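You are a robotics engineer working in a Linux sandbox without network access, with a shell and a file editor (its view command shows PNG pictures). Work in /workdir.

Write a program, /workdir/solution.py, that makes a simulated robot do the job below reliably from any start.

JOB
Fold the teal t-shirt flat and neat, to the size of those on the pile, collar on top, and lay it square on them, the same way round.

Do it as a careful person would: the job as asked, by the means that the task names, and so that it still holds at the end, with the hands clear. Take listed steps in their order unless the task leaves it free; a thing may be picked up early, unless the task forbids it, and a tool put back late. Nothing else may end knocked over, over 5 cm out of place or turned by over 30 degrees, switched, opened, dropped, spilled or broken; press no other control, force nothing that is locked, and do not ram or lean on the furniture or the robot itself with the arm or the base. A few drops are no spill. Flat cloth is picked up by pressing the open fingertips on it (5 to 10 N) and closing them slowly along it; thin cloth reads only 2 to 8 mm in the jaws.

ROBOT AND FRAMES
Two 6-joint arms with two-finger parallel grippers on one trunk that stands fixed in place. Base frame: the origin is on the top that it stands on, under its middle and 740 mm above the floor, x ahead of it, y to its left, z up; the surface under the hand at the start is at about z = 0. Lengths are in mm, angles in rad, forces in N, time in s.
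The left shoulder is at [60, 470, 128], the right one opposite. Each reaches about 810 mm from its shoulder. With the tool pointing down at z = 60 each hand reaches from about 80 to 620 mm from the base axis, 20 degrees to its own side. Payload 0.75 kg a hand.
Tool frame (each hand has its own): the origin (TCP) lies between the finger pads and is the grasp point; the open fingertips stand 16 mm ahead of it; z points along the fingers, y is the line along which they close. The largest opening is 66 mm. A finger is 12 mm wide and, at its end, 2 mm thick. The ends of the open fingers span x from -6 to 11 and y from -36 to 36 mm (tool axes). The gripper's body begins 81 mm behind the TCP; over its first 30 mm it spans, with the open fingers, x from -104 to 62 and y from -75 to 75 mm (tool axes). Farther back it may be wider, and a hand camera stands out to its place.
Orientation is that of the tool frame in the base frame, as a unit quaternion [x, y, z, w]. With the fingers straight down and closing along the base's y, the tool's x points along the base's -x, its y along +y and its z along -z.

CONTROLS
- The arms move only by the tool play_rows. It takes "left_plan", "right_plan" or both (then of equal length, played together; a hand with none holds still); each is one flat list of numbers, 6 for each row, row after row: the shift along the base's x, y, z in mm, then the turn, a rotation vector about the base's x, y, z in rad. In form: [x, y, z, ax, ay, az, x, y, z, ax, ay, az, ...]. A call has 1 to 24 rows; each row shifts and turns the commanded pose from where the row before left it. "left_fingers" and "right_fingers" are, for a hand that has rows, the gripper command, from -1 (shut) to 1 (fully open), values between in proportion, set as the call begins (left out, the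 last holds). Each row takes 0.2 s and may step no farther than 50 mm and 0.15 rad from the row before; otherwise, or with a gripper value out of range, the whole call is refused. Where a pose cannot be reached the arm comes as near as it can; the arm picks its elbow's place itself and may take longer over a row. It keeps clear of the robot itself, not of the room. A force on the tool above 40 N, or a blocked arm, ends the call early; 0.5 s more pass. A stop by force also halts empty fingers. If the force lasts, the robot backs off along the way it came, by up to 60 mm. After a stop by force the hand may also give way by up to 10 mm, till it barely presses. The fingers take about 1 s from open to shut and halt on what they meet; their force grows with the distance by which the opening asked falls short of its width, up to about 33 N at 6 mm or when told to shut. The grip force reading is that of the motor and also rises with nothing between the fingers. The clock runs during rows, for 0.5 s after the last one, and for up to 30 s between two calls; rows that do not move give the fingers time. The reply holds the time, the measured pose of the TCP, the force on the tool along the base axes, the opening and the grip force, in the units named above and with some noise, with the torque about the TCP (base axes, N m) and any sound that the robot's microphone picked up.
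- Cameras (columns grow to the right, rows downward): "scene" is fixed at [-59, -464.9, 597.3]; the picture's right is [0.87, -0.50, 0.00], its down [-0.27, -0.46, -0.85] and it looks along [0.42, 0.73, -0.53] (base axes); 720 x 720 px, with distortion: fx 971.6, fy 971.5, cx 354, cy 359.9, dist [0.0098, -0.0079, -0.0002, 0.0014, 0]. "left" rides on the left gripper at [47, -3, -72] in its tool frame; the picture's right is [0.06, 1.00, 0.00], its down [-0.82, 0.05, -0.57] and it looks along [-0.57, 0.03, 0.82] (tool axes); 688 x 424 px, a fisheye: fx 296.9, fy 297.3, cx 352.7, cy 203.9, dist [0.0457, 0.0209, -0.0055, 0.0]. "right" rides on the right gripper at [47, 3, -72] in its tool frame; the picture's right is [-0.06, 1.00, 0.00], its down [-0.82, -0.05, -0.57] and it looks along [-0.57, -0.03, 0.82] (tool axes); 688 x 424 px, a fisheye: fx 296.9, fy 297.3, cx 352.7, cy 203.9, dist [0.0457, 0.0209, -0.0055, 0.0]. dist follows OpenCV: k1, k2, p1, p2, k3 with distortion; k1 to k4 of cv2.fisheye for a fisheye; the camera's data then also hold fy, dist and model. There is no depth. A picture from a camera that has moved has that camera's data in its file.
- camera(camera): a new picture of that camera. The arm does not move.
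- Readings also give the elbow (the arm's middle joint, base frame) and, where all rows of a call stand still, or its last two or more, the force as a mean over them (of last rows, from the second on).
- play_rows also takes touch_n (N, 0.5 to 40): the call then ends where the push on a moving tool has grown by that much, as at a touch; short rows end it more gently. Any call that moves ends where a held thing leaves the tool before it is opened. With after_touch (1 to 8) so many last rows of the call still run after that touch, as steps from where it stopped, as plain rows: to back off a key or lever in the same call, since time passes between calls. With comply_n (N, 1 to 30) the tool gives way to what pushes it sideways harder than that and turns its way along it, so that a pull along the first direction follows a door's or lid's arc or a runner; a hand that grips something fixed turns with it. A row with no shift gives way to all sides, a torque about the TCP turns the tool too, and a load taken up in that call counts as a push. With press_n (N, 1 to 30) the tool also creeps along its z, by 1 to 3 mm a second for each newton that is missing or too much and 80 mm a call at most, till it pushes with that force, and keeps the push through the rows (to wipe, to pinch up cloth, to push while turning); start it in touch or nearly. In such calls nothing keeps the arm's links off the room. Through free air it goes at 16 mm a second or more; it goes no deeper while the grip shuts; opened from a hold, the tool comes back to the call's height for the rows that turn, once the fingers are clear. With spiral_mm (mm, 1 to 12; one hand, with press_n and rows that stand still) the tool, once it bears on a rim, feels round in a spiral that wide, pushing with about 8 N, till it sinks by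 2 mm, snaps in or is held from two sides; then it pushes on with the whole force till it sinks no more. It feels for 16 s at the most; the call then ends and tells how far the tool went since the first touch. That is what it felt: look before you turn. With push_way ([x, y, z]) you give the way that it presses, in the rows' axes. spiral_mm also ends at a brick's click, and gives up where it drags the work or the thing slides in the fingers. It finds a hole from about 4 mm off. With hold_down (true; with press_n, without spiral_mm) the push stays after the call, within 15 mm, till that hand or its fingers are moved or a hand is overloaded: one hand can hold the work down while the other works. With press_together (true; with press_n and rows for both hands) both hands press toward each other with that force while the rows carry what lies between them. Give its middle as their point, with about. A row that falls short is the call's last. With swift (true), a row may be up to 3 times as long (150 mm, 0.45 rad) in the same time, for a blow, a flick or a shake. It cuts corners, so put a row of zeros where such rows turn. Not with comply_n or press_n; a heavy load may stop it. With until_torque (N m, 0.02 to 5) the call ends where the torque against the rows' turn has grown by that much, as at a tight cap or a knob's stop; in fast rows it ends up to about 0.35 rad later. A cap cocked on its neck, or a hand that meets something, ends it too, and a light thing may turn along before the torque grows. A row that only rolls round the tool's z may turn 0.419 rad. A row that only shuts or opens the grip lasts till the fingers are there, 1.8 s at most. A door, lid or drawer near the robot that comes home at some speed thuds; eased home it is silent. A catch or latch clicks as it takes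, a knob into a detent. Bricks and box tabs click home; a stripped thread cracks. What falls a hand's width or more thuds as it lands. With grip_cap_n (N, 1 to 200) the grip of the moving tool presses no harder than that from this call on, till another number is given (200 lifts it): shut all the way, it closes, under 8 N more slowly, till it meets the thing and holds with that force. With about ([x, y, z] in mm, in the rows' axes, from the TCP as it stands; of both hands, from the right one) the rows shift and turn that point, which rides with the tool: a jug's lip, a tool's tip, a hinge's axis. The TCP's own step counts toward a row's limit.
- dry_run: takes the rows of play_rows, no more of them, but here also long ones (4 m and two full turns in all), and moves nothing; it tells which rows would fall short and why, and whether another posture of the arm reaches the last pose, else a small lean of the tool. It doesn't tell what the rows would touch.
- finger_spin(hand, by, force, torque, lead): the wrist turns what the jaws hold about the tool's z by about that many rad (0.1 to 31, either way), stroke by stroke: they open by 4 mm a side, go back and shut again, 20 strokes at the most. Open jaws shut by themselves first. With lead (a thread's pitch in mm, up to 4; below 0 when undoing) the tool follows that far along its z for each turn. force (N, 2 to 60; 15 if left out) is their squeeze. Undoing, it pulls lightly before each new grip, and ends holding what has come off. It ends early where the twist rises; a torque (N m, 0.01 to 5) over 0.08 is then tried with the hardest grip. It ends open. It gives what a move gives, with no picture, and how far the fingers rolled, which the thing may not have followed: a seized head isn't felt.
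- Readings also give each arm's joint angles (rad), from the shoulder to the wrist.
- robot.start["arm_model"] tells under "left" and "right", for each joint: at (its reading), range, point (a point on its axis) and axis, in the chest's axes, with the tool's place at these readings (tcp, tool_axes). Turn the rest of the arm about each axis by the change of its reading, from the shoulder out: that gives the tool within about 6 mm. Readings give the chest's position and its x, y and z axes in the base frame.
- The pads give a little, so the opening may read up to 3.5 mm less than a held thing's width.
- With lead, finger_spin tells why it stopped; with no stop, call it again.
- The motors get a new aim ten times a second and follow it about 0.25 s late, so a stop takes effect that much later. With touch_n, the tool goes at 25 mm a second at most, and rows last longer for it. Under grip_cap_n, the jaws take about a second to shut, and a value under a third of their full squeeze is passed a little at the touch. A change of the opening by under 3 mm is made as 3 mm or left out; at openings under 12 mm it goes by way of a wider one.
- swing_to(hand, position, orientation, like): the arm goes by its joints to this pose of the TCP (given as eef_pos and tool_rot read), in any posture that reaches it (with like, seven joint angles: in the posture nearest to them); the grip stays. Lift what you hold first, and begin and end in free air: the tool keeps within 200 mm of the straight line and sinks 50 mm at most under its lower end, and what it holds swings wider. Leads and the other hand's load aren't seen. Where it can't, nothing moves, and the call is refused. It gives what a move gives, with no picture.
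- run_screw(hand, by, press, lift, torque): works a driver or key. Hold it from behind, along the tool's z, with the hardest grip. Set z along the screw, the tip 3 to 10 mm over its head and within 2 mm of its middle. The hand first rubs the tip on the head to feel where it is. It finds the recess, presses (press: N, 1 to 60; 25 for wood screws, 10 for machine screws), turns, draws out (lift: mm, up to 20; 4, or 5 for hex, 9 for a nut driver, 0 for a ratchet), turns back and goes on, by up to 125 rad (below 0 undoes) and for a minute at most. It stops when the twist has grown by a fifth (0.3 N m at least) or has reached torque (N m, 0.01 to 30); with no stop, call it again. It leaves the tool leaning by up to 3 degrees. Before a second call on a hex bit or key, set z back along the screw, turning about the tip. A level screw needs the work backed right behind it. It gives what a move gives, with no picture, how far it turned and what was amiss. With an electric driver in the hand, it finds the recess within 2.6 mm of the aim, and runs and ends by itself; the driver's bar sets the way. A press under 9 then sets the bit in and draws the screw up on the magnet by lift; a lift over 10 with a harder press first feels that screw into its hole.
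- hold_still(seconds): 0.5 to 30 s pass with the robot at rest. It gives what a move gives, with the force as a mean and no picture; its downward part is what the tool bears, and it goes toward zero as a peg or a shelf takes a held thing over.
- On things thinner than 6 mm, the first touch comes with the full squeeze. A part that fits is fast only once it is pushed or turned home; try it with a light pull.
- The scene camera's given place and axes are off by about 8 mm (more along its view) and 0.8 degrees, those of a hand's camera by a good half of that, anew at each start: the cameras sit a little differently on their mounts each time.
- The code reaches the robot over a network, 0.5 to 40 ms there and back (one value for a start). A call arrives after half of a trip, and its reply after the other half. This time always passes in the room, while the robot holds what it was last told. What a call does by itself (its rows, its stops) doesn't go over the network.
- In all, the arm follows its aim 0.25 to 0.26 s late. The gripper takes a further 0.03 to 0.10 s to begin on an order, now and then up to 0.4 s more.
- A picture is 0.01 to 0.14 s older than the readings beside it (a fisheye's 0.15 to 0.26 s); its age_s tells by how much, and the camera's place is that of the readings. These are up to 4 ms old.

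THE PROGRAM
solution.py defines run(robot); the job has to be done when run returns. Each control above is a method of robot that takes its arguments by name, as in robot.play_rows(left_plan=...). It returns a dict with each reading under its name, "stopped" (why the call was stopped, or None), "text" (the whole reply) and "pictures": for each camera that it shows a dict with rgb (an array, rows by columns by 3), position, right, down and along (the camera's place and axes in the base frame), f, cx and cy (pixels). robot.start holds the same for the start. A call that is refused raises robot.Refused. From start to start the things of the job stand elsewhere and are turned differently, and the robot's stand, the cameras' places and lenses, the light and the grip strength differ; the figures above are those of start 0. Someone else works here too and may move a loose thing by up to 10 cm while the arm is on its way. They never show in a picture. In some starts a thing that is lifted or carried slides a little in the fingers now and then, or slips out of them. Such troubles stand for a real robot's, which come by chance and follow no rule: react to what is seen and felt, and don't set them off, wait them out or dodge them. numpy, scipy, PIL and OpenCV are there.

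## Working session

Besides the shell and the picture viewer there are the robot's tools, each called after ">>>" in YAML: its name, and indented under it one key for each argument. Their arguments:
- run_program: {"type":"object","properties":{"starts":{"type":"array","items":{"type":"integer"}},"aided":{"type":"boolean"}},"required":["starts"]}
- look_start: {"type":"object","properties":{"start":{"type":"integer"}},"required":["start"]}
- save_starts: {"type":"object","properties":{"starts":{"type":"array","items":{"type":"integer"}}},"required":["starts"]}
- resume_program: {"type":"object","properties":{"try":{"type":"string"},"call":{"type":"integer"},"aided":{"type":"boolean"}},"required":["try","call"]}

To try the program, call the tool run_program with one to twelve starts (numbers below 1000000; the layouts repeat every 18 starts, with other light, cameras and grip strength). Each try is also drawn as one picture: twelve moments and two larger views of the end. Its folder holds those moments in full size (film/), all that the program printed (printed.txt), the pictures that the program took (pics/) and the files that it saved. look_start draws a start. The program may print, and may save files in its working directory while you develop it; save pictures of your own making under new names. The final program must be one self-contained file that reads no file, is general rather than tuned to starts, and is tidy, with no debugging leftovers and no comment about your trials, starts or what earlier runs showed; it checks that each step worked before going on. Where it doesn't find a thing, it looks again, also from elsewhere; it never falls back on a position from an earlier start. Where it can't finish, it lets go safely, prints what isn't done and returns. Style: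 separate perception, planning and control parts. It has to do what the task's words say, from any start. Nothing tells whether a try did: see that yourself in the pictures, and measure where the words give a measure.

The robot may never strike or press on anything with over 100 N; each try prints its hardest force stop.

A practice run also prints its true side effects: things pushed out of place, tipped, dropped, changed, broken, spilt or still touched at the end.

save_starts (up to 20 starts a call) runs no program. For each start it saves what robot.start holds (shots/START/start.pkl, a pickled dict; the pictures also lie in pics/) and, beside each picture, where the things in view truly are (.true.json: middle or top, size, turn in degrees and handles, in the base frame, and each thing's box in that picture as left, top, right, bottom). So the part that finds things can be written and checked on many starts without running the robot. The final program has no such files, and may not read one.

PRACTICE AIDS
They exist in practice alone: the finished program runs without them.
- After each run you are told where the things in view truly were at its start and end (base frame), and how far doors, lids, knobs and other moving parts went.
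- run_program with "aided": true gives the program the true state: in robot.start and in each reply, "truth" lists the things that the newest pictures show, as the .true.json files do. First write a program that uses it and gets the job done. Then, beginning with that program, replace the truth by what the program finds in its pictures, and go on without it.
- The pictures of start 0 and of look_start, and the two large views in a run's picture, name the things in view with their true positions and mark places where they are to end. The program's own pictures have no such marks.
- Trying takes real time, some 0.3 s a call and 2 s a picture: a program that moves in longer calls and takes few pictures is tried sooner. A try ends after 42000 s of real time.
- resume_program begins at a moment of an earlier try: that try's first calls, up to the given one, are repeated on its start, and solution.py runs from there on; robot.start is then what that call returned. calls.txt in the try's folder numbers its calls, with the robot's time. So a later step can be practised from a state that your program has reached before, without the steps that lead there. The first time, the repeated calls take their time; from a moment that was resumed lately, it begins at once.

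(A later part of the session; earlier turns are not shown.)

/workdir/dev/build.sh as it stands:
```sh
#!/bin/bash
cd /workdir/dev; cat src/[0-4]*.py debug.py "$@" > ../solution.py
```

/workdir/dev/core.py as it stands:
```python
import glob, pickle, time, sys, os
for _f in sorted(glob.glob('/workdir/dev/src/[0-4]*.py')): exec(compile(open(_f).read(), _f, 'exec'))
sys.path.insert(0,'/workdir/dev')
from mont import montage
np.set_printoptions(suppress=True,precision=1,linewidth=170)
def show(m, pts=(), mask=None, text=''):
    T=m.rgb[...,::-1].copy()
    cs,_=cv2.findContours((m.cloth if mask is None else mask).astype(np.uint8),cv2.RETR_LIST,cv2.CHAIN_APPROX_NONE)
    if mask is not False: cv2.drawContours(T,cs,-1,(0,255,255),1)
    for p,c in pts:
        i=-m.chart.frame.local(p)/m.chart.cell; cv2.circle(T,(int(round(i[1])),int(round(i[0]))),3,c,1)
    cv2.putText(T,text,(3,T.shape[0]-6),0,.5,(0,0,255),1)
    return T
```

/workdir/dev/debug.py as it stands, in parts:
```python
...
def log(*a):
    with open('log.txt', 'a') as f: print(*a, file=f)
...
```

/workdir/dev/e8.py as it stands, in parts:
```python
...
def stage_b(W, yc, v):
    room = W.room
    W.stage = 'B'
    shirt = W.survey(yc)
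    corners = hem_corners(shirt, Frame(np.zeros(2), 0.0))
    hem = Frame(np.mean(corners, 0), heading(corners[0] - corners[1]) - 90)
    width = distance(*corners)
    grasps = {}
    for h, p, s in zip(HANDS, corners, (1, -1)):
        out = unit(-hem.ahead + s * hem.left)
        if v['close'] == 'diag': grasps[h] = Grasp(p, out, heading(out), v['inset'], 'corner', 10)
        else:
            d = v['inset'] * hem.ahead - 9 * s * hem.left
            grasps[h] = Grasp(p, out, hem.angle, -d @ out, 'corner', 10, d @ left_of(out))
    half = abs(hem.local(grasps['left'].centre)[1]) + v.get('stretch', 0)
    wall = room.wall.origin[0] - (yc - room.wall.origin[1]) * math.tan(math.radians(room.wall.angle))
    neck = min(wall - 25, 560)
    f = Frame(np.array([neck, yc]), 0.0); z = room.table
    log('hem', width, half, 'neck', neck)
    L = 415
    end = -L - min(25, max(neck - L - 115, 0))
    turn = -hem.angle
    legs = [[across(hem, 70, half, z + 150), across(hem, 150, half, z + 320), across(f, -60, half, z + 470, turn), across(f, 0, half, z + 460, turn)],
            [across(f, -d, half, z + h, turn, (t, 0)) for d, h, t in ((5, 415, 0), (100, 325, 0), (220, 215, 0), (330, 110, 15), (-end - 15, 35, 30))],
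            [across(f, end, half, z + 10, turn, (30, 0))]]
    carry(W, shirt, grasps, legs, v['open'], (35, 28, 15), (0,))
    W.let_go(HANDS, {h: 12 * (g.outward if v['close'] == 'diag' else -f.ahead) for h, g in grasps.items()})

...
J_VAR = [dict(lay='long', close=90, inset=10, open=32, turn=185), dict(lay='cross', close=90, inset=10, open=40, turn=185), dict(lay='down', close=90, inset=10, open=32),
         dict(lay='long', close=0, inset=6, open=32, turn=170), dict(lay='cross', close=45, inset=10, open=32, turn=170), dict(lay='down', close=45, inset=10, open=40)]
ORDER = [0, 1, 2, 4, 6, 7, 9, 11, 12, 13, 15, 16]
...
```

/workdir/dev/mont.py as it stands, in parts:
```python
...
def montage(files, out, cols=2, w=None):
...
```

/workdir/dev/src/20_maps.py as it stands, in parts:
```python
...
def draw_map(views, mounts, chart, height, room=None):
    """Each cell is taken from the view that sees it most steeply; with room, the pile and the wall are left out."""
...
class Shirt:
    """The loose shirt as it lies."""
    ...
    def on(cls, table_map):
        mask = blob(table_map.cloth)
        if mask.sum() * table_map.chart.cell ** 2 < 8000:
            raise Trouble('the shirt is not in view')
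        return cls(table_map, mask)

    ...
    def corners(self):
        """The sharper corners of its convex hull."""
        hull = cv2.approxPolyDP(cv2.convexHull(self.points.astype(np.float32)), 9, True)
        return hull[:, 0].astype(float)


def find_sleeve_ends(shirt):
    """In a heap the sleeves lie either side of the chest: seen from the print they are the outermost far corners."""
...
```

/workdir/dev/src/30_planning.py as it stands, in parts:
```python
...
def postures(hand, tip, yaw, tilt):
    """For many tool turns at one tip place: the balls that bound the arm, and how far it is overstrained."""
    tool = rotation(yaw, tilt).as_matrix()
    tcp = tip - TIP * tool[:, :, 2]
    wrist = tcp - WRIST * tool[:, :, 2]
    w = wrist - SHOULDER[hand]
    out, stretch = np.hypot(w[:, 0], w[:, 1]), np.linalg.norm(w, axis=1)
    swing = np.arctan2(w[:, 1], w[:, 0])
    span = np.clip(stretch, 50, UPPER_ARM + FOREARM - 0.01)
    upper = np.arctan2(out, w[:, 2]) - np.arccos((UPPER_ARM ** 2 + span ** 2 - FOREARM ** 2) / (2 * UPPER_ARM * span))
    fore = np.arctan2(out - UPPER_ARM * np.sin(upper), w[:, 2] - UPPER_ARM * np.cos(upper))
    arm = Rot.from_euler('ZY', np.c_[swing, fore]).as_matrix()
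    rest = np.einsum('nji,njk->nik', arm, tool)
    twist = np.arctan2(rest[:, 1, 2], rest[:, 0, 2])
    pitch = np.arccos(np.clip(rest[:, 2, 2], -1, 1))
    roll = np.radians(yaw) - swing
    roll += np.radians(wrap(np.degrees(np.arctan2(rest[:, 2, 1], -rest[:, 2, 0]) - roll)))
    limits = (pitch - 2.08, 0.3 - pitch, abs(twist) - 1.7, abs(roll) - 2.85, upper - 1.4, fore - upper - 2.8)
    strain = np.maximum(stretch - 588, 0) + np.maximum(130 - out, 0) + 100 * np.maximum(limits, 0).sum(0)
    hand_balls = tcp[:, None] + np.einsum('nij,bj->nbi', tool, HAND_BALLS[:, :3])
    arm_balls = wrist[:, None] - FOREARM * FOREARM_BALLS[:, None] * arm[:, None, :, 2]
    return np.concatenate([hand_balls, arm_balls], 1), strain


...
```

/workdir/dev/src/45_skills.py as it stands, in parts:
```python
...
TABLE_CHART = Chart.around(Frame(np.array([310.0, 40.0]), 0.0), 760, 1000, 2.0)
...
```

```bash
cd /workdir; sed -i 's/neck = min(wall - 25, 560)/neck = min(wall - 25, 535)/; s/across(f, -60, half, z + 470, turn), across(f, 0, half, z + 460, turn)/across(f, -70, half, z + 470, turn), across(f, -5, half, z + 450, turn)/' dev/e8.py; sed -i 's/0.3 - pitch, abs(twist) - 1.7, abs(roll) - 2.85/0.4 - pitch, abs(twist) - 1.7, abs(roll) - 2.8/' dev/src/30_planning.py; dev/build.sh e8.py; (python3 dev/fake2.py 0 1 2 4 6 7 & python3 dev/fake2.py 9 11 12 13 15 16; wait) >/dev/null; for s in 0 1 2 4 6 7 9 11 12 13 15 16; do echo $s $(grep -e '!!' -e cost -e TROUB tmp/fake$s/log.txt | cut -c1-110); done
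```

```text
0 A cost 89 B cost 706 J cost 814
1 A cost 94 B cost 630 J cost 818
2 A cost 363 B cost 695 J cost 861 !! J 101.3 right hand out of reach [ 340. -108. 60.] [ 1.1 0.4 1.8 -0.8 0.5 3.1 370.1]
4 A cost 91 B cost 606 J cost 896 !! J 96.2 right hand out of reach [ 340. -107. 60.] [ 1.1 0.4 1.8 -0.8 0.5 3.1 370.9]
6 A cost 96 B cost 723 J cost 942 !! J 96.1 right hand out of reach [194. -71. 377.] [ 1.6 -0.1 1.6 -0.9 0.9 -3.1 429. ]
7 A cost 91 B cost 633 J cost 947 !! J 90.2 right hand out of reach [194. -73. 377.] [ 1.6 -0.1 1.6 -0.9 0.9 -3.1 428.3]
9 A cost 91 B cost 695 J cost 888
11 A cost 91 B cost 606 J cost 912
12 A cost 89 B cost 706 J cost 9217 !! J 84.3 right hand out of reach [466. 60. 70.] [ 1.1 1.4 0. -0.5 1.7 1.5 672. ] !! J 85.4 right hand out of reach [496. 44. 42.] [ 1. 1.4 0. -0.5 1.7 1.5 668.9] !! J 86.3 right hand out of reach [496. 44. 24.] [ 1. 1.5 0. -0.5 1.6 1.5 666.8] !! J 87.8 right hand out of reach [496. 44. 24.] [ 1. 1.5 0. -0.5 1.6 1.5 666.8] !! J 89.5 right hand out of reach [496. 44. 15.] [ 1. 1.5 0. -0.5 1.6 1.5 666. ] !! J 90.4 right hand out of reach [496. 44. 50.] [ 1. 1.4 0. -0.5 1.7 1.5 670. ] !! J 95.7 right hand out of reach [495. 60. 103.] [ 1. 1.3 0. -0.3 1.3 1.5 613.1] !! J 102.5 right hand out of reach [ 412. -106. 123.] [ 0.9 0.4 1.5 -0.5 0.7 3.1 434.3]
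13 A cost 121 B cost 633 J cost 9226 !! J 80.0 right hand out of reach [466. 60. 70.] [ 1.1 1.4 0. -0.5 1.7 1.5 672. ] !! J 81.1 right hand out of reach [496. 45. 42.] [ 1. 1.4 0. -0.5 1.7 1.5 669.7] !! J 82.0 right hand out of reach [496. 45. 24.] [ 1. 1.5 0. -0.5 1.6 1.5 667.6] !! J 83.5 right hand out of reach [496. 45. 24.] [ 1. 1.5 0. -0.5 1.6 1.5 667.6] !! J 85.2 right hand out of reach [496. 45. 15.] [ 1. 1.5 0. -0.5 1.6 1.5 666.8] !! J 86.1 right hand out of reach [496. 45. 50.] [ 1. 1.4 0. -0.5 1.7 1.5 670.8] !! J 91.4 right hand out of reach [495. 60. 103.] [ 1. 1.3 0. -0.3 1.3 1.5 613.4] !! J 98.2 right hand out of reach [ 412. -107. 123.] [ 0.9 0.4 1.6 -0.5 0.7 3.1 433.4]
15 A cost 91 B cost 695 J cost 9090 !! J 84.1 right hand out of reach [468. 60. 70.] [ 1.1 1.4 0. -0.5 1.7 1.5 673. ] !! J 85.2 right hand out of reach [496. 44. 42.] [ 1. 1.4 0. -0.5 1.7 1.5 669. ] !! J 86.1 right hand out of reach [496. 44. 24.] [ 1. 1.5 0. -0.5 1.6 1.5 666.9] !! J 87.6 right hand out of reach [496. 44. 24.] [ 1. 1.5 0. -0.5 1.6 1.5 666.9] !! J 89.3 right hand out of reach [496. 44. 15.] [ 1. 1.5 0. -0.5 1.6 1.5 666. ] !! J 90.2 right hand out of reach [496. 44. 50.] [ 1. 1.4 0. -0.5 1.7 1.5 670.1] !! J 97.0 right hand out of reach [213. -69. 383.] [ 1.3 0.1 1. -0.3 1.4 -3.1 526.7] !! J 111.7 right hand out of reach [493. -66. 31.] [ 0.7 1.1 0.6 0.1 1.3 -3.1 577.6]
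16 A cost 91 B cost 606 J cost 9019 !! J 79.4 right hand out of reach [466. 60. 70.] [ 1.1 1.4 0. -0.5 1.7 1.5 671.9] !! J 80.5 right hand out of reach [495. 44. 42.] [ 1. 1.4 0. -0.5 1.7 1.5 668.6] !! J 81.4 right hand out of reach [495. 44. 24.] [ 1. 1.5 0. -0.5 1.6 1.5 666.5] !! J 82.9 right hand out of reach [495. 44. 24.] [ 1. 1.5 0. -0.5 1.6 1.5 666.5] !! J 84.6 right hand out of reach [495. 44. 15.] [ 1. 1.5 0. -0.5 1.6 1.5 665.6] !! J 85.5 right hand out of reach [495. 44. 50.] [ 1. 1.4 0. -0.5 1.7 1.5 669.7] !! J 92.3 right hand out of reach [213. -68. 383.] [ 1.3 0.1 1. -0.3 1.4 -3.1 527.1] !! J 107.0 right hand out of reach [493. -65. 31.] [ 0.7 1.1 0.6 0.1 1.3 -3.1 578. ]
```

```bash
cd /workdir; sed -i 's/roll = np.radians(yaw) - swing/roll = swing - np.radians(yaw)/' dev/src/30_planning.py; sed -i 's/close=45/close=-45/g' dev/e8.py; dev/build.sh e8.py; (python3 dev/fake2.py 0 1 2 4 6 7 & python3 dev/fake2.py 9 11 12 13 15 16; wait) >/dev/null; for s in 0 1 2 4 6 7 9 11 12 13 15 16; do echo $s $(grep -e '!!' -e cost -e TROUB tmp/fake$s/log.txt | cut -c1-90|head -5); done; grep -e ' at ' -e shut tmp/fake2/log.txt | cut -c1-200 | sed 's/e=[^]]*]//g; s/F=[^]]*]//g'
```

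```text
0 A cost 61 B cost 578 J cost 691
1 A cost 66 B cost 633 J cost 698
2 A cost 242 B cost 569 J cost 577
4 A cost 61 B cost 606 J cost 587
6 A cost 68 B cost 598 J cost 633
7 A cost 61 B cost 633 J cost 638
9 A cost 61 B cost 569 J cost 887
11 A cost 61 B cost 606 J cost 911
12 A cost 61 B cost 578 J cost 514
13 A cost 91 B cost 633 J cost 517
15 A cost 61 B cost 569 J cost 615
16 A cost 61 B cost 606 J cost 615
A shut t=31.6 w=24 | l [129  28   0]  yaw=-170 tilt=[-15  -3] g=3  | r [256   1   0]  yaw=10 tilt=[-12  -2] g=3 
A at t=36.6 w=24 | l [180 355 370]  yaw=-170 tilt=[ 0 -8] g=3  | r [180 -95 370]  yaw=10 tilt=[0 8] g=3 
A at t=40.7 w=24 | l [450 355  35]  yaw=-170 tilt=[0 0] g=3  | r [450 -95  35]  yaw=10 tilt=[8 0] g=3 
B shut t=63.2 w=29 | l [193 281   0]  yaw=-135 tilt=[0 0] g=3  | r [194 -22   0]  yaw=-45 tilt=[0 0] g=3 
B at t=68.4 w=29 | l [530 280 450]  yaw=-135 tilt=[ 40 -24] g=3  | r [530 -20 450]  yaw=-45 tilt=[48 56] g=3 
B at t=73.5 w=29 | l [130 280  35]  yaw=-135 tilt=[30  0] g=3  | r [130 -20  35]  yaw=-45 tilt=[6 0] g=3 
B at t=74.4 w=29 | l [115 280  10]  yaw=-135 tilt=[30  0] g=3  | r [115 -20  10]  yaw=-45 tilt=[6 0] g=3 
J shut t=94.0 w=35 | r [503  41   0]  yaw=5 tilt=[39  3] g=3  | l [120  40   0]  yaw=-0 tilt=[0 0] g=3 
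J at t=100.0 w=35 | r [ 340 -105  370]  yaw=-85 tilt=[16 16] g=3  | l [340 285 370]  yaw=-90 tilt=[8 0] g=3 
J at t=102.9 w=35 | r [ 505 -105  185]  yaw=-85 tilt=[16  8] g=3  | l [505 285 185]  yaw=-90 tilt=[8 0] g=3 
J at t=105.8 w=35 | r [ 340 -105   40]  yaw=-85 tilt=[22  8] g=3  | l [340 285  40]  yaw=-90 tilt=[30  0] g=3 
J at t=106.9 w=35 | r [ 320 -105   16]  yaw=-85 tilt=[14  0] g=3  | l [320 285  16]  yaw=-90 tilt=[30  0] g=3 
```

```bash
cd /workdir
cat >> dev/core.py <<'E'
import zlib
def unplain(o):
    if isinstance(o, tuple) and len(o) == 2 and isinstance(o[0], str):
        if o[0] == 'Rot': return Rot.from_quat(o[1])
        cls = globals()[o[0]]
        return cls(**{k: unplain(v) for k, v in o[1].items() if k in cls.__dataclass_fields__})
    if isinstance(o, dict): return {k: unplain(v) for k, v in o.items()}
    if isinstance(o, list): return [unplain(v) for v in o]
    return o
def rec(f): return unplain(pickle.loads(zlib.decompress(open(f, 'rb').read())))
def own(d):
    for t in d['truth'] or []:
        if 'own_corners' in t: return t
def survey_map(d, chart=None, hide=True):
    return draw_map(d['data'][0], d['mounts'], chart or TABLE_CHART, d['room'].table + 5, d['room'] if hide else None)
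E
python3 - <<'E'
exec(open('/workdir/dev/core.py').read())
ims=[]
for s in (2,0,13):
    d=rec(glob.glob(f'tmp/fake{s}/*A_survey.pkl')[0]); m=survey_map(d); sh=Shirt.on(m)
    ims.append(show(m,[(p,(0,0,255)) for p in sh.corners()]+[(p,(255,0,0)) for p in find_sleeve_ends(sh)]))
montage(ims,'tmp/m.jpg',3)
E
```

```text
(no output)
```

View /workdir/tmp/m.jpg

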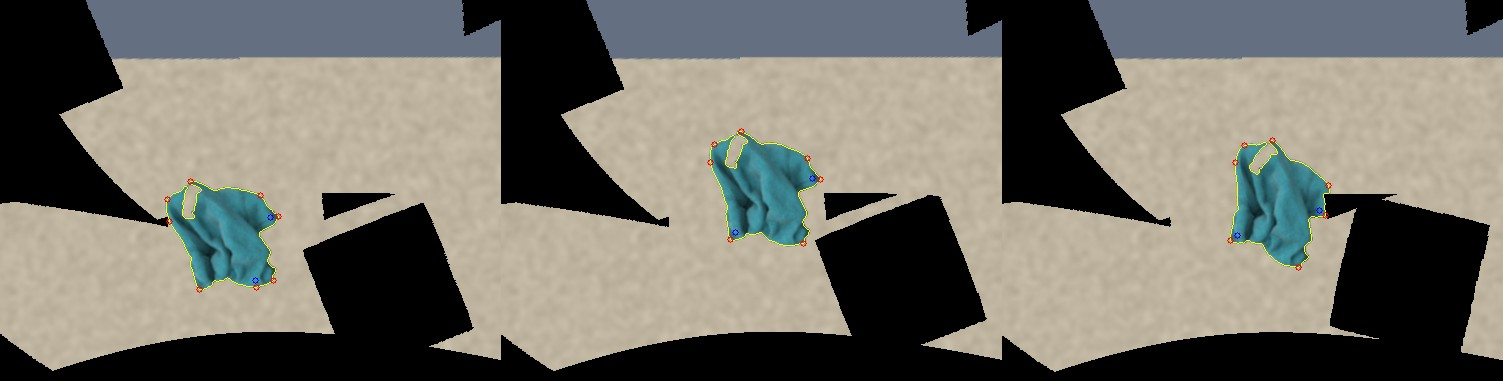

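```bash
cd /workdir && ls dev dev/src && wc -l dev/src/* dev/e8.py dev/debug.py && cat dev/build.sh
```

```text
dev:
ba.py
boxcal.py
build.sh
cal2.py
core.py
debug.py
e1.py
e2.py
e3.py
e4.py
e5.py
e8.py
fake.py
fake2.py
grid.py
lib0.py
lib1.py
mont.py
src
t1.py
tv.py

dev/src:
00_head.py
10_cameras.py
20_maps.py
30_planning.py
40_control.py
45_skills.py
   85 dev/src/00_head.py
  154 dev/src/10_cameras.py
  251 dev/src/20_maps.py
  206 dev/src/30_planning.py
   69 dev/src/40_control.py
  116 dev/src/45_skills.py
  119 dev/e8.py
   60 dev/debug.py
 1060 total
#!/bin/bash
cd /workdir/dev; cat src/[0-4]*.py debug.py "$@" > ../solution.py
```

```bash
cd /workdir && cat dev/src/00_head.py dev/src/10_cameras.py
```

```text
"""Fold the crumpled t-shirt like those on the pile and lay it on them.

Lengths are in mm, angles in degrees, all in the base frame unless said otherwise.
"""
import itertools
import math
from dataclasses import dataclass, field, replace

import cv2
import numpy as np
from scipy import ndimage
from scipy.optimize import least_squares
from scipy.spatial.transform import Rotation as Rot

HANDS = ('left', 'right')
TIP = 16.0  # the fingertips stand this far ahead of the TCP
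UP = np.array([0.0, 0.0, 1.0])


class Trouble(Exception):
    """A step did not work out; the job goes on from a new look."""


def unit(v):
    return np.asarray(v, float) / (np.linalg.norm(v, axis=-1, keepdims=True) + 1e-9)


def heading(v):
    return math.degrees(math.atan2(v[1], v[0]))


def towards(angle):
    return np.array([math.cos(math.radians(angle)), math.sin(math.radians(angle))])


def left_of(v):
    return np.array([-v[1], v[0]])


def wrap(angle):
    return (angle + 180) % 360 - 180


def distance(a, b):
    return float(np.linalg.norm(np.subtract(a, b)))


@dataclass
class Frame:
    """A place and a direction on the table: a ahead along it, b to its left."""
    origin: np.ndarray
    angle: float

    @property
    def ahead(self):
        return towards(self.angle)

    @property
    def left(self):
        return left_of(self.ahead)

    def point(self, a, b=0.0):
        return self.origin + np.multiply.outer(a, self.ahead) + np.multiply.outer(b, self.left)

    def local(self, points):
        return (np.asarray(points)[..., :2] - self.origin) @ np.c_[self.ahead, self.left]


@dataclass
class Pile:
    """The top shirt of the pile; its frame lies in its middle and points to the collar."""
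    frame: Frame
    length: float
    width: float
    top: float
    look: np.ndarray = None


@dataclass
class Room:
    """What is known of the surroundings; the wall's frame lies at its foot and points into it."""
    table: float = 0.0
    wall: Frame = field(default_factory=lambda: Frame(np.array([530.0, 0.0]), 0.0))
    pile: Pile = None


# ---------------------------------------------------------------- perception: cameras

FINGER_CORNERS = np.array([[6.0, -33.5, TIP], [6.0, 33.5, TIP]])  # of the open fingers, in tool axes
LENS_RADIUS = 330.0  # px
CLOTH = 0.17  # the shirt's teal lies about 0.4 above the table's


@dataclass
class View:
    """A hand camera's picture, with the camera's pose and the tool's."""
    hand: str
    rgb: np.ndarray
    position: np.ndarray
    axes: np.ndarray
    lens: dict
    tcp: np.ndarray
    tool: Rot
    clear: np.ndarray = None

    @classmethod
    def of(cls, hand, picture, tcp, tool):
        lens = {k: picture[k] for k in ('f', 'fy', 'cx', 'cy', 'dist')}
        axes = np.array([picture[k] for k in ('right', 'down', 'along')])
        return cls(hand, picture['rgb'], np.array(picture['position']), axes, lens, tcp, tool)

    def pixels(self, points):
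        x, y, z = np.moveaxis((points - self.position) @ self.axes.T, -1, 0)
        out = np.hypot(x, y) + 1e-9
        angle = np.minimum(np.arctan2(out, z), 1.4)
        scale = angle * np.polyval(np.r_[self.lens['dist'][::-1], 1], angle ** 2) / out
        return np.stack([self.lens['f'] * x * scale + self.lens['cx'], self.lens['fy'] * y * scale + self.lens['cy']], -1)

    def sample(self, image, points):
        uv = self.pixels(points).astype(np.float32)
        return cv2.remap(image, uv[..., 0], uv[..., 1], cv2.INTER_LINEAR)

    def corrected(self, turn, shift):
        """The view with the tool turned about its TCP and shifted."""
        return replace(self, position=self.tcp + shift + turn.apply(self.position - self.tcp),
                       axes=turn.apply(self.axes), tcp=self.tcp + shift, tool=turn * self.tool)


@dataclass
class Mount:
    """How a camera sits on its hand: its shift in tool axes, the pixels that the fingers leave free, its tint."""
    shift: np.ndarray
    clear: np.ndarray
    tint: float

    def fitted(self, view):
        return replace(view, position=view.position + view.tool.apply(self.shift), clear=self.clear)


def tealness(rgb):
    red, green = rgb[..., 0].astype(np.float32), rgb[..., 1].astype(np.float32)
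    return (green - red) / (green + red + 15)


def find_mount(views):
    """Measures the mount by the fingertips: they are what stays dark in all views of one camera."""
    first = views[0]
    greens = [cv2.GaussianBlur(v.rgb[..., 1].astype(np.float32), (0, 0), 0.7) for v in views]
    light = np.max([g / np.median(g[20:260, 270:440]) for g in greens], 0)
    corners = first.tcp + first.tool.apply(FINGER_CORNERS)
    row, col = np.indices(light.shape)
    clear = (np.hypot(col - first.lens['cx'], row - first.lens['cy']) < LENS_RADIUS).astype(np.uint8)
    seen = []
    for (u, v), outward in zip(first.pixels(corners), (-1, 1)):
        near = np.hypot(col - u - 10 * outward, row - v - 10) < 48
        level = np.mean(np.percentile(light[near], [12, 60]))
        labels, _ = ndimage.label(ndimage.binary_opening(near & (light < level), iterations=1))
        finger = labels == 1 + np.argmax(np.bincount(labels.ravel())[1:])
        reach = np.where(finger, -row - 0.7 * outward * col, -np.inf)
        corner = np.array(np.unravel_index(reach.argmax(), reach.shape)[::-1], float)
        seen.append(corner)
        outline = np.array([[-5, -6], [-10, 28], [38, 300], [400, 300], [400, 48], [145, 46]]) * [outward, 1] + corner
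        cv2.fillPoly(clear, [outline.astype(np.int32)], 0)

    def misses(shift):
        return np.r_[(first.pixels(corners - first.tool.apply(shift)) - seen).ravel(), shift / 4]

    table = np.concatenate([tealness(v.rgb)[20:260, 270:440].ravel() for v in views])
    return Mount(least_squares(misses, np.zeros(3)).x, clear, float(np.median(table[table < 0.12])))


def landmarks(view, height=30.0):
    """Small features of a view, as their rough places and their descriptors."""
    chart = Chart.around(Frame(np.array([250.0, 0.0]), 0.0), 720, 1000, 1.0)
    points = chart.points(height)
    grey = view.sample(cv2.cvtColor(view.rgb, cv2.COLOR_RGB2GRAY), points)
    usable = cv2.erode(view.sample(view.clear, points), np.ones((9, 9)))
    sift = cv2.SIFT_create(contrastThreshold=0.008)
    spots = list({(round(k.pt[0]), round(k.pt[1])): k for k in sift.detect(grey, usable)}.values())
    for spot in spots:
        spot.angle = 0
    spots, descriptors = sift.compute(grey, spots)
    places = chart.place(np.array([k.pt[::-1] for k in spots]).reshape(-1, 2))
    return np.c_[places, np.full(len(places), height)], descriptors


def match_landmarks(views):
    """Pairs of rays that show the same feature, with the numbers of their views."""
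    found = [landmarks(v) for v in views]
    pairs = []
    for (i, (places_i, looks_i)), (j, (places_j, looks_j)) in itertools.combinations(enumerate(found), 2):
        if distance(views[i].position, views[j].position) < 50 or min(len(places_i), len(places_j)) < 2:
            continue
        for best, second in cv2.BFMatcher().knnMatch(looks_i, looks_j, k=2):
            a, b = places_i[best.queryIdx], places_j[best.trainIdx]
            if best.distance < 0.7 * second.distance and distance(a, b) < 110:
                pairs.append((i, j, unit(a - views[i].position), unit(b - views[j].position)))
    return [np.array(column) for column in zip(*pairs)]


def adjust_views(views):
    """Finds the error of each arm's readings that makes its views agree.

    Gives hand -> (turn, shift), the corrected views and the places of the features.
    """
    pairs = match_landmarks(views)
    if not pairs or len(pairs[0]) < 40:
        raise Trouble('the views have too little in common')
    first, second, rays_a, rays_b = pairs
    owner = np.array([HANDS.index(v.hand) for v in views])
    tcp, lever = np.array([v.tcp for v in views]), np.array([v.position - v.tcp for v in views])
    spread = np.array([[4.0] * 3 + [2.0] * 3] * 2 + [[0.5] * 3 + [1.5] * 3] * len(views))

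    def errors(x):
        e = x.reshape(-1, 6) * spread
        return e[:2], e[owner] + e[2:]

    def cross_rays(x):
        e = errors(x)[1]
        turn = Rot.from_rotvec(e[:, :3], degrees=True)
        eye, turn = tcp + turn.apply(lever) + e[:, 3:], turn.as_matrix()
        a, b = np.einsum('nij,nj->ni', turn[first], rays_a), np.einsum('nij,nj->ni', turn[second], rays_b)
        base = eye[second] - eye[first]
        miss = 150 * ((unit(np.cross(a, base)) * b).sum(1) - (unit(np.cross(b, base)) * a).sum(1))
        cos = (a * b).sum(1)
        depth = ((base * a).sum(1) - cos * (base * b).sum(1)) / (1 - cos ** 2 + 1e-9)
        return miss, eye[first] + a * depth[:, None]

    def residuals(x, scale):
        miss = cross_rays(x)[0]
        return np.r_[1.5 * np.sign(miss) * np.sqrt(np.log1p((miss / scale) ** 2)), x]

    x = np.zeros(spread.size)
    for scale in (10, 4, 2, 1, 0.6):
        x = least_squares(residuals, x, args=(scale,), max_nfev=15).x
    miss, places = cross_rays(x)
    of_hands, of_views = ([(Rot.from_rotvec(e[:3], degrees=True), e[3:]) for e in part] for part in errors(x))
    return dict(zip(HANDS, of_hands)), [v.corrected(*e) for v, e in zip(views, of_views)], places[abs(miss) < 1]
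```

```bash
cd /workdir && cat dev/src/20_maps.py
```

```text
# ---------------------------------------------------------------- perception: the table from above

@dataclass
class Chart:
    """A grid over the table; its rows run back from the frame's origin, its columns to the right."""
    frame: Frame
    shape: tuple
    cell: float

    @classmethod
    def around(cls, frame, length, width, cell):
        shape = int(length / cell) | 1, int(width / cell) | 1
        return cls(Frame(frame.point(shape[0] // 2 * cell, shape[1] // 2 * cell), frame.angle), shape, cell)

    def place(self, index):
        return self.frame.point(-self.cell * index[..., 0], -self.cell * index[..., 1])

    def points(self, height=None):
        flat = self.place(np.moveaxis(np.indices(self.shape), 0, -1))
        return flat if height is None else np.dstack([flat, np.full(self.shape, height)])

    def sample(self, image, points):
        index = (-self.frame.local(points) / self.cell).astype(np.float32)
        values = ndimage.map_coordinates(image.astype(np.float32), np.moveaxis(index, -1, 0).reshape(2, -1), order=1)
        return values.reshape(index.shape[:-1])

    def disc(self, radius):
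        size = int(2 * radius / self.cell) | 1
        return cv2.getStructuringElement(cv2.MORPH_ELLIPSE, (size, size))


@dataclass
class Map:
    """A chart filled from pictures: their colours, how teal they are, and where anything was seen."""
    chart: Chart
    rgb: np.ndarray
    teal: np.ndarray
    known: np.ndarray

    @property
    def cloth(self):
        """Cloth, with the print on it."""
        teal = (self.known & (cv2.GaussianBlur(self.teal, (0, 0), 0.7) > CLOTH)).astype(np.uint8)
        teal = ndimage.binary_fill_holes(cv2.morphologyEx(teal, cv2.MORPH_OPEN, self.chart.disc(2.5)))
        return teal

    @property
    def ink(self):
        return self.cloth & self.known & (self.teal < CLOTH)


def hide_pile(view, room):
    """The view's clear pixels without those that the pile covers."""
    pile, clear = room.pile, view.clear.copy()
    a, b = pile.length / 2 + 14, pile.width / 2 + 14
    steps = np.linspace(-1, 1, 7)
    rim = np.concatenate([pile.frame.point(a * steps, s * b) for s in (-1, 1)] +
                         [pile.frame.point(s * a, b * steps) for s in (-1, 1)])
    box = np.concatenate([np.c_[rim, np.full(len(rim), z)] for z in (room.table, pile.top)])
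    box = box[unit(box - view.position) @ view.axes[2] > 0.25]
    if len(box) > 2:
        cv2.fillConvexPoly(clear, cv2.convexHull(view.pixels(box).astype(np.int32)), 0)
    return clear


def draw_map(views, mounts, chart, height, room=None):
    """Each cell is taken from the view that sees it most steeply; with room, the pile and the wall are left out."""
    points = chart.points(height)
    rgb, teal, best = np.zeros(chart.shape + (3,), np.uint8), np.zeros(chart.shape, np.float32), np.zeros(chart.shape)
    for view in views:
        clear = hide_pile(view, room) if room else view.clear
        steep = unit(view.position - points)[..., 2] * (view.sample(clear * 255, points) > 250)
        take = steep > best
        best[take] = steep[take]
        rgb[take] = view.sample(view.rgb, points)[take]
        teal[take] = tealness(rgb[take]) - mounts[view.hand].tint
    known = best > 0.3
    if room:
        known &= room.wall.local(points)[..., 0] < 5
    return Map(chart, rgb, teal * known, known)


def blob(mask, seed=None):
    """The connected part of mask that is largest, or that holds most of seed."""
    labels, count = ndimage.label(mask)
    sizes = np.bincount(labels[mask if seed is None else mask & seed], minlength=count + 1)
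    if not sizes.any():
        raise Trouble('no cloth in view')
    return labels == sizes.argmax()


def find_wall(table_map):
    """The foot of the partition: the straight line beyond which the table's colour turns darker and bluer."""
    rgb = cv2.GaussianBlur(table_map.rgb.astype(np.float32), (0, 0), 1) + 10
    blue = np.log(rgb[..., 2]) - 2 * np.log(rgb[..., 0])
    usable = cv2.erode((table_map.known & (table_map.teal < 0.25)).astype(np.uint8), table_map.chart.disc(6))
    ahead, along = np.meshgrid(np.arange(460.0, 720, 2), np.arange(-400.0, 450, 5), indexing='ij')
    best = (0.0, None)
    for angle in np.arange(-20, 20.1, 0.5):
        points = Frame(np.zeros(2), angle).point(ahead, along)
        value, valid = table_map.chart.sample(blue, points), table_map.chart.sample(usable, points) > 0.99
        step = (np.clip(value[5:] - value[:-5], -0.4, 0.4) * (valid[5:] & valid[:-5])).sum(1)
        if step.max() > best[0]:
            best = step.max(), Frame(towards(angle) * (ahead[step.argmax(), 0] + 5), angle)
    return best[1] if best[0] > 4 else None


def spread_of(mask, chart, frame):
    """Back, front, right and left edge of mask in frame; a side is where most of its length lies."""
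    a, b = frame.local(chart.place(np.argwhere(mask))).T
    back, front = np.percentile(a, [0.3, 99.7])
    middle = (a > back + 0.2 * (front - back)) & (a < front - 0.2 * (front - back))
    right, left = np.percentile(b[middle], [1, 99]) + np.array([-0.01, 0.01]) * np.ptp(b[middle])
    return back, front, right, left


def find_print_spot(table_map):
    """Where most ink lies together, and how much of it, in square mm."""
    cell = table_map.chart.cell
    ink = cv2.boxFilter(table_map.ink.astype(np.float32), -1, (int(130 / cell),) * 2, normalize=False)
    ink = cv2.GaussianBlur(ink, (0, 0), 15 / cell)
    return table_map.chart.place(np.array(np.unravel_index(ink.argmax(), ink.shape))), ink.max() * cell ** 2


def find_folded(top_map, top):
    """The folded shirt whose print shows whole; the print lies off its middle, away from the collar."""
    chart = top_map.chart
    spot, amount = find_print_spot(top_map)
    if amount < 1800:
        raise Trouble('no folded shirt in view')
    ink = top_map.ink & (np.linalg.norm(chart.points() - spot, axis=-1) < 95)
    cloth = top_map.cloth.astype(np.uint8)
    core = blob(cv2.morphologyEx(cloth, cv2.MORPH_OPEN, chart.disc(45)) > 0, ink)
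    shirt = blob((cv2.dilate(core.astype(np.uint8), chart.disc(26)) & cloth) > 0, ink)
    points = chart.place(np.argwhere(shirt))
    middle = points.mean(0)
    rough = heading(middle - chart.place(np.argwhere(ink)).mean(0))

    def symmetry(angle):
        frame = Frame(middle, angle)
        a, b = frame.local(points[::3]).T
        return chart.sample(shirt, frame.point(a, -b)).sum()

    frame = Frame(middle, max(rough + np.arange(-20, 20.1, 0.5), key=symmetry))
    back, front, right, left = spread_of(shirt, chart, frame)
    frame = Frame(frame.point((back + front) / 2, (right + left) / 2), frame.angle)
    look = chart.sample(ink, Chart.around(frame, front - back, left - right, LOOK_CELL).points())
    return Pile(frame, front - back, left - right, top, look)


LOOK_CELL = 2.0


def find_chest(table_map, pile):
    """Where the face of the pile's top shirt lies on this shirt, by their prints, and how well they match (0 to 1)."""
    spot, amount = find_print_spot(table_map)
    if amount < 500:
        return None, 0.0
    ink = cv2.GaussianBlur(table_map.ink.astype(np.float32), (0, 0), 2 / table_map.chart.cell)
    model = cv2.GaussianBlur(pile.look, (0, 0), 2 / LOOK_CELL)

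    def match(angle):
        chart = Chart.around(Frame(spot, angle), pile.length + 200, pile.width + 140, LOOK_CELL)
        scores = cv2.matchTemplate(table_map.chart.sample(ink, chart.points()), model, cv2.TM_CCORR)
        index = np.array(np.unravel_index(scores.argmax(), scores.shape)) + np.array(model.shape) // 2
        return scores.max() / (model ** 2).sum(), Frame(chart.place(index), wrap(angle))

    rough = max(map(match, np.arange(0, 360, 6.0)), key=lambda m: m[0])[1].angle
    score, frame = max(map(match, rough + np.arange(-5, 5.1, 1)), key=lambda m: m[0])
    return frame, float(score)


@dataclass
class Shirt:
    """The loose shirt as it lies."""
    map: Map
    mask: np.ndarray

    @classmethod
    def on(cls, table_map):
        mask = blob(table_map.cloth)
        if mask.sum() * table_map.chart.cell ** 2 < 8000:
            raise Trouble('the shirt is not in view')
        return cls(table_map, mask)

    @property
    def points(self):
        return self.map.chart.place(np.argwhere(self.mask))

    @property
    def area(self):
        return self.mask.sum() * self.map.chart.cell ** 2

    def extreme(self, direction, near=None, radius=np.inf):
        points = self.points
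        if near is not None:
            points = points[np.linalg.norm(points - near, axis=1) < radius]
        if not len(points):
            raise Trouble('no cloth where a corner should be')
        reach = points @ direction
        return points[reach > reach.max() - 2].mean(0)

    def edge(self, near, outward, radius):
        """Where the line through near leaves the cloth in the direction outward."""
        line = near + np.arange(-radius, radius, 0.5)[:, None] * outward
        inside = np.flatnonzero(self.map.chart.sample(self.mask, line) > 0.5)
        if not len(inside) or inside[-1] == len(line) - 1:
            raise Trouble('no edge where one should be')
        return line[inside[-1]]

    def lobe(self, corner, radius=30.0):
        points = self.points
        return points[np.linalg.norm(points - corner, axis=1) < radius].mean(0)

    def corners(self):
        """The sharper corners of its convex hull."""
        hull = cv2.approxPolyDP(cv2.convexHull(self.points.astype(np.float32)), 9, True)
        return hull[:, 0].astype(float)


def find_sleeve_ends(shirt):
    """In a heap the sleeves lie either side of the chest: seen from the print they are the outermost far corners."""
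    corners = shirt.corners()
    chart = shirt.map.chart
    ink = cv2.morphologyEx(shirt.mask.astype(np.uint8), cv2.MORPH_CLOSE, chart.disc(5)) & (shirt.map.teal < CLOTH)
    ink = ink > 0
    if ink.sum() * chart.cell ** 2 < 60:
        return None
    chest = np.median(chart.place(np.argwhere(ink)), 0)
    side = Frame(chest, heading(shirt.points.mean(0) - chest)).local(corners)
    far = np.linalg.norm(side, axis=1) > 0.72 * np.linalg.norm(side, axis=1).max()
    bearing = np.arctan2(side[far, 1], side[far, 0])
    return [shirt.lobe(corners[far][i]) for i in (bearing.argmin(), bearing.argmax())]


def find_shift(before, now):
    """How far the cloth in the close map now lies from where the map before has it, and the part that still differs."""
    margin = 45
    chart = now.chart
    wide = Chart(Frame(chart.frame.point(margin, margin), chart.frame.angle),
                 tuple(n + 2 * int(margin / chart.cell) for n in chart.shape), chart.cell)
    was_known = before.chart.sample(before.known, wide.points())
    was = before.chart.sample(before.cloth, wide.points()) * was_known
    cloth, bare = (now.known & now.cloth).astype(np.float32), (now.known & ~now.cloth).astype(np.float32)
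    differ = cv2.matchTemplate(was, bare, cv2.TM_CCORR) + cv2.matchTemplate(was_known - was, cloth, cv2.TM_CCORR)
    differ /= np.maximum(cv2.matchTemplate(was_known, cloth + bare, cv2.TM_CCORR), 1)
    shifts = np.moveaxis(np.indices(differ.shape), 0, -1) * chart.cell - margin
    index = np.unravel_index((differ + 2e-5 * (shifts ** 2).sum(-1)).argmin(), differ.shape)
    return Frame(np.zeros(2), chart.frame.angle).point(*shifts[index]), float(differ[index])
```

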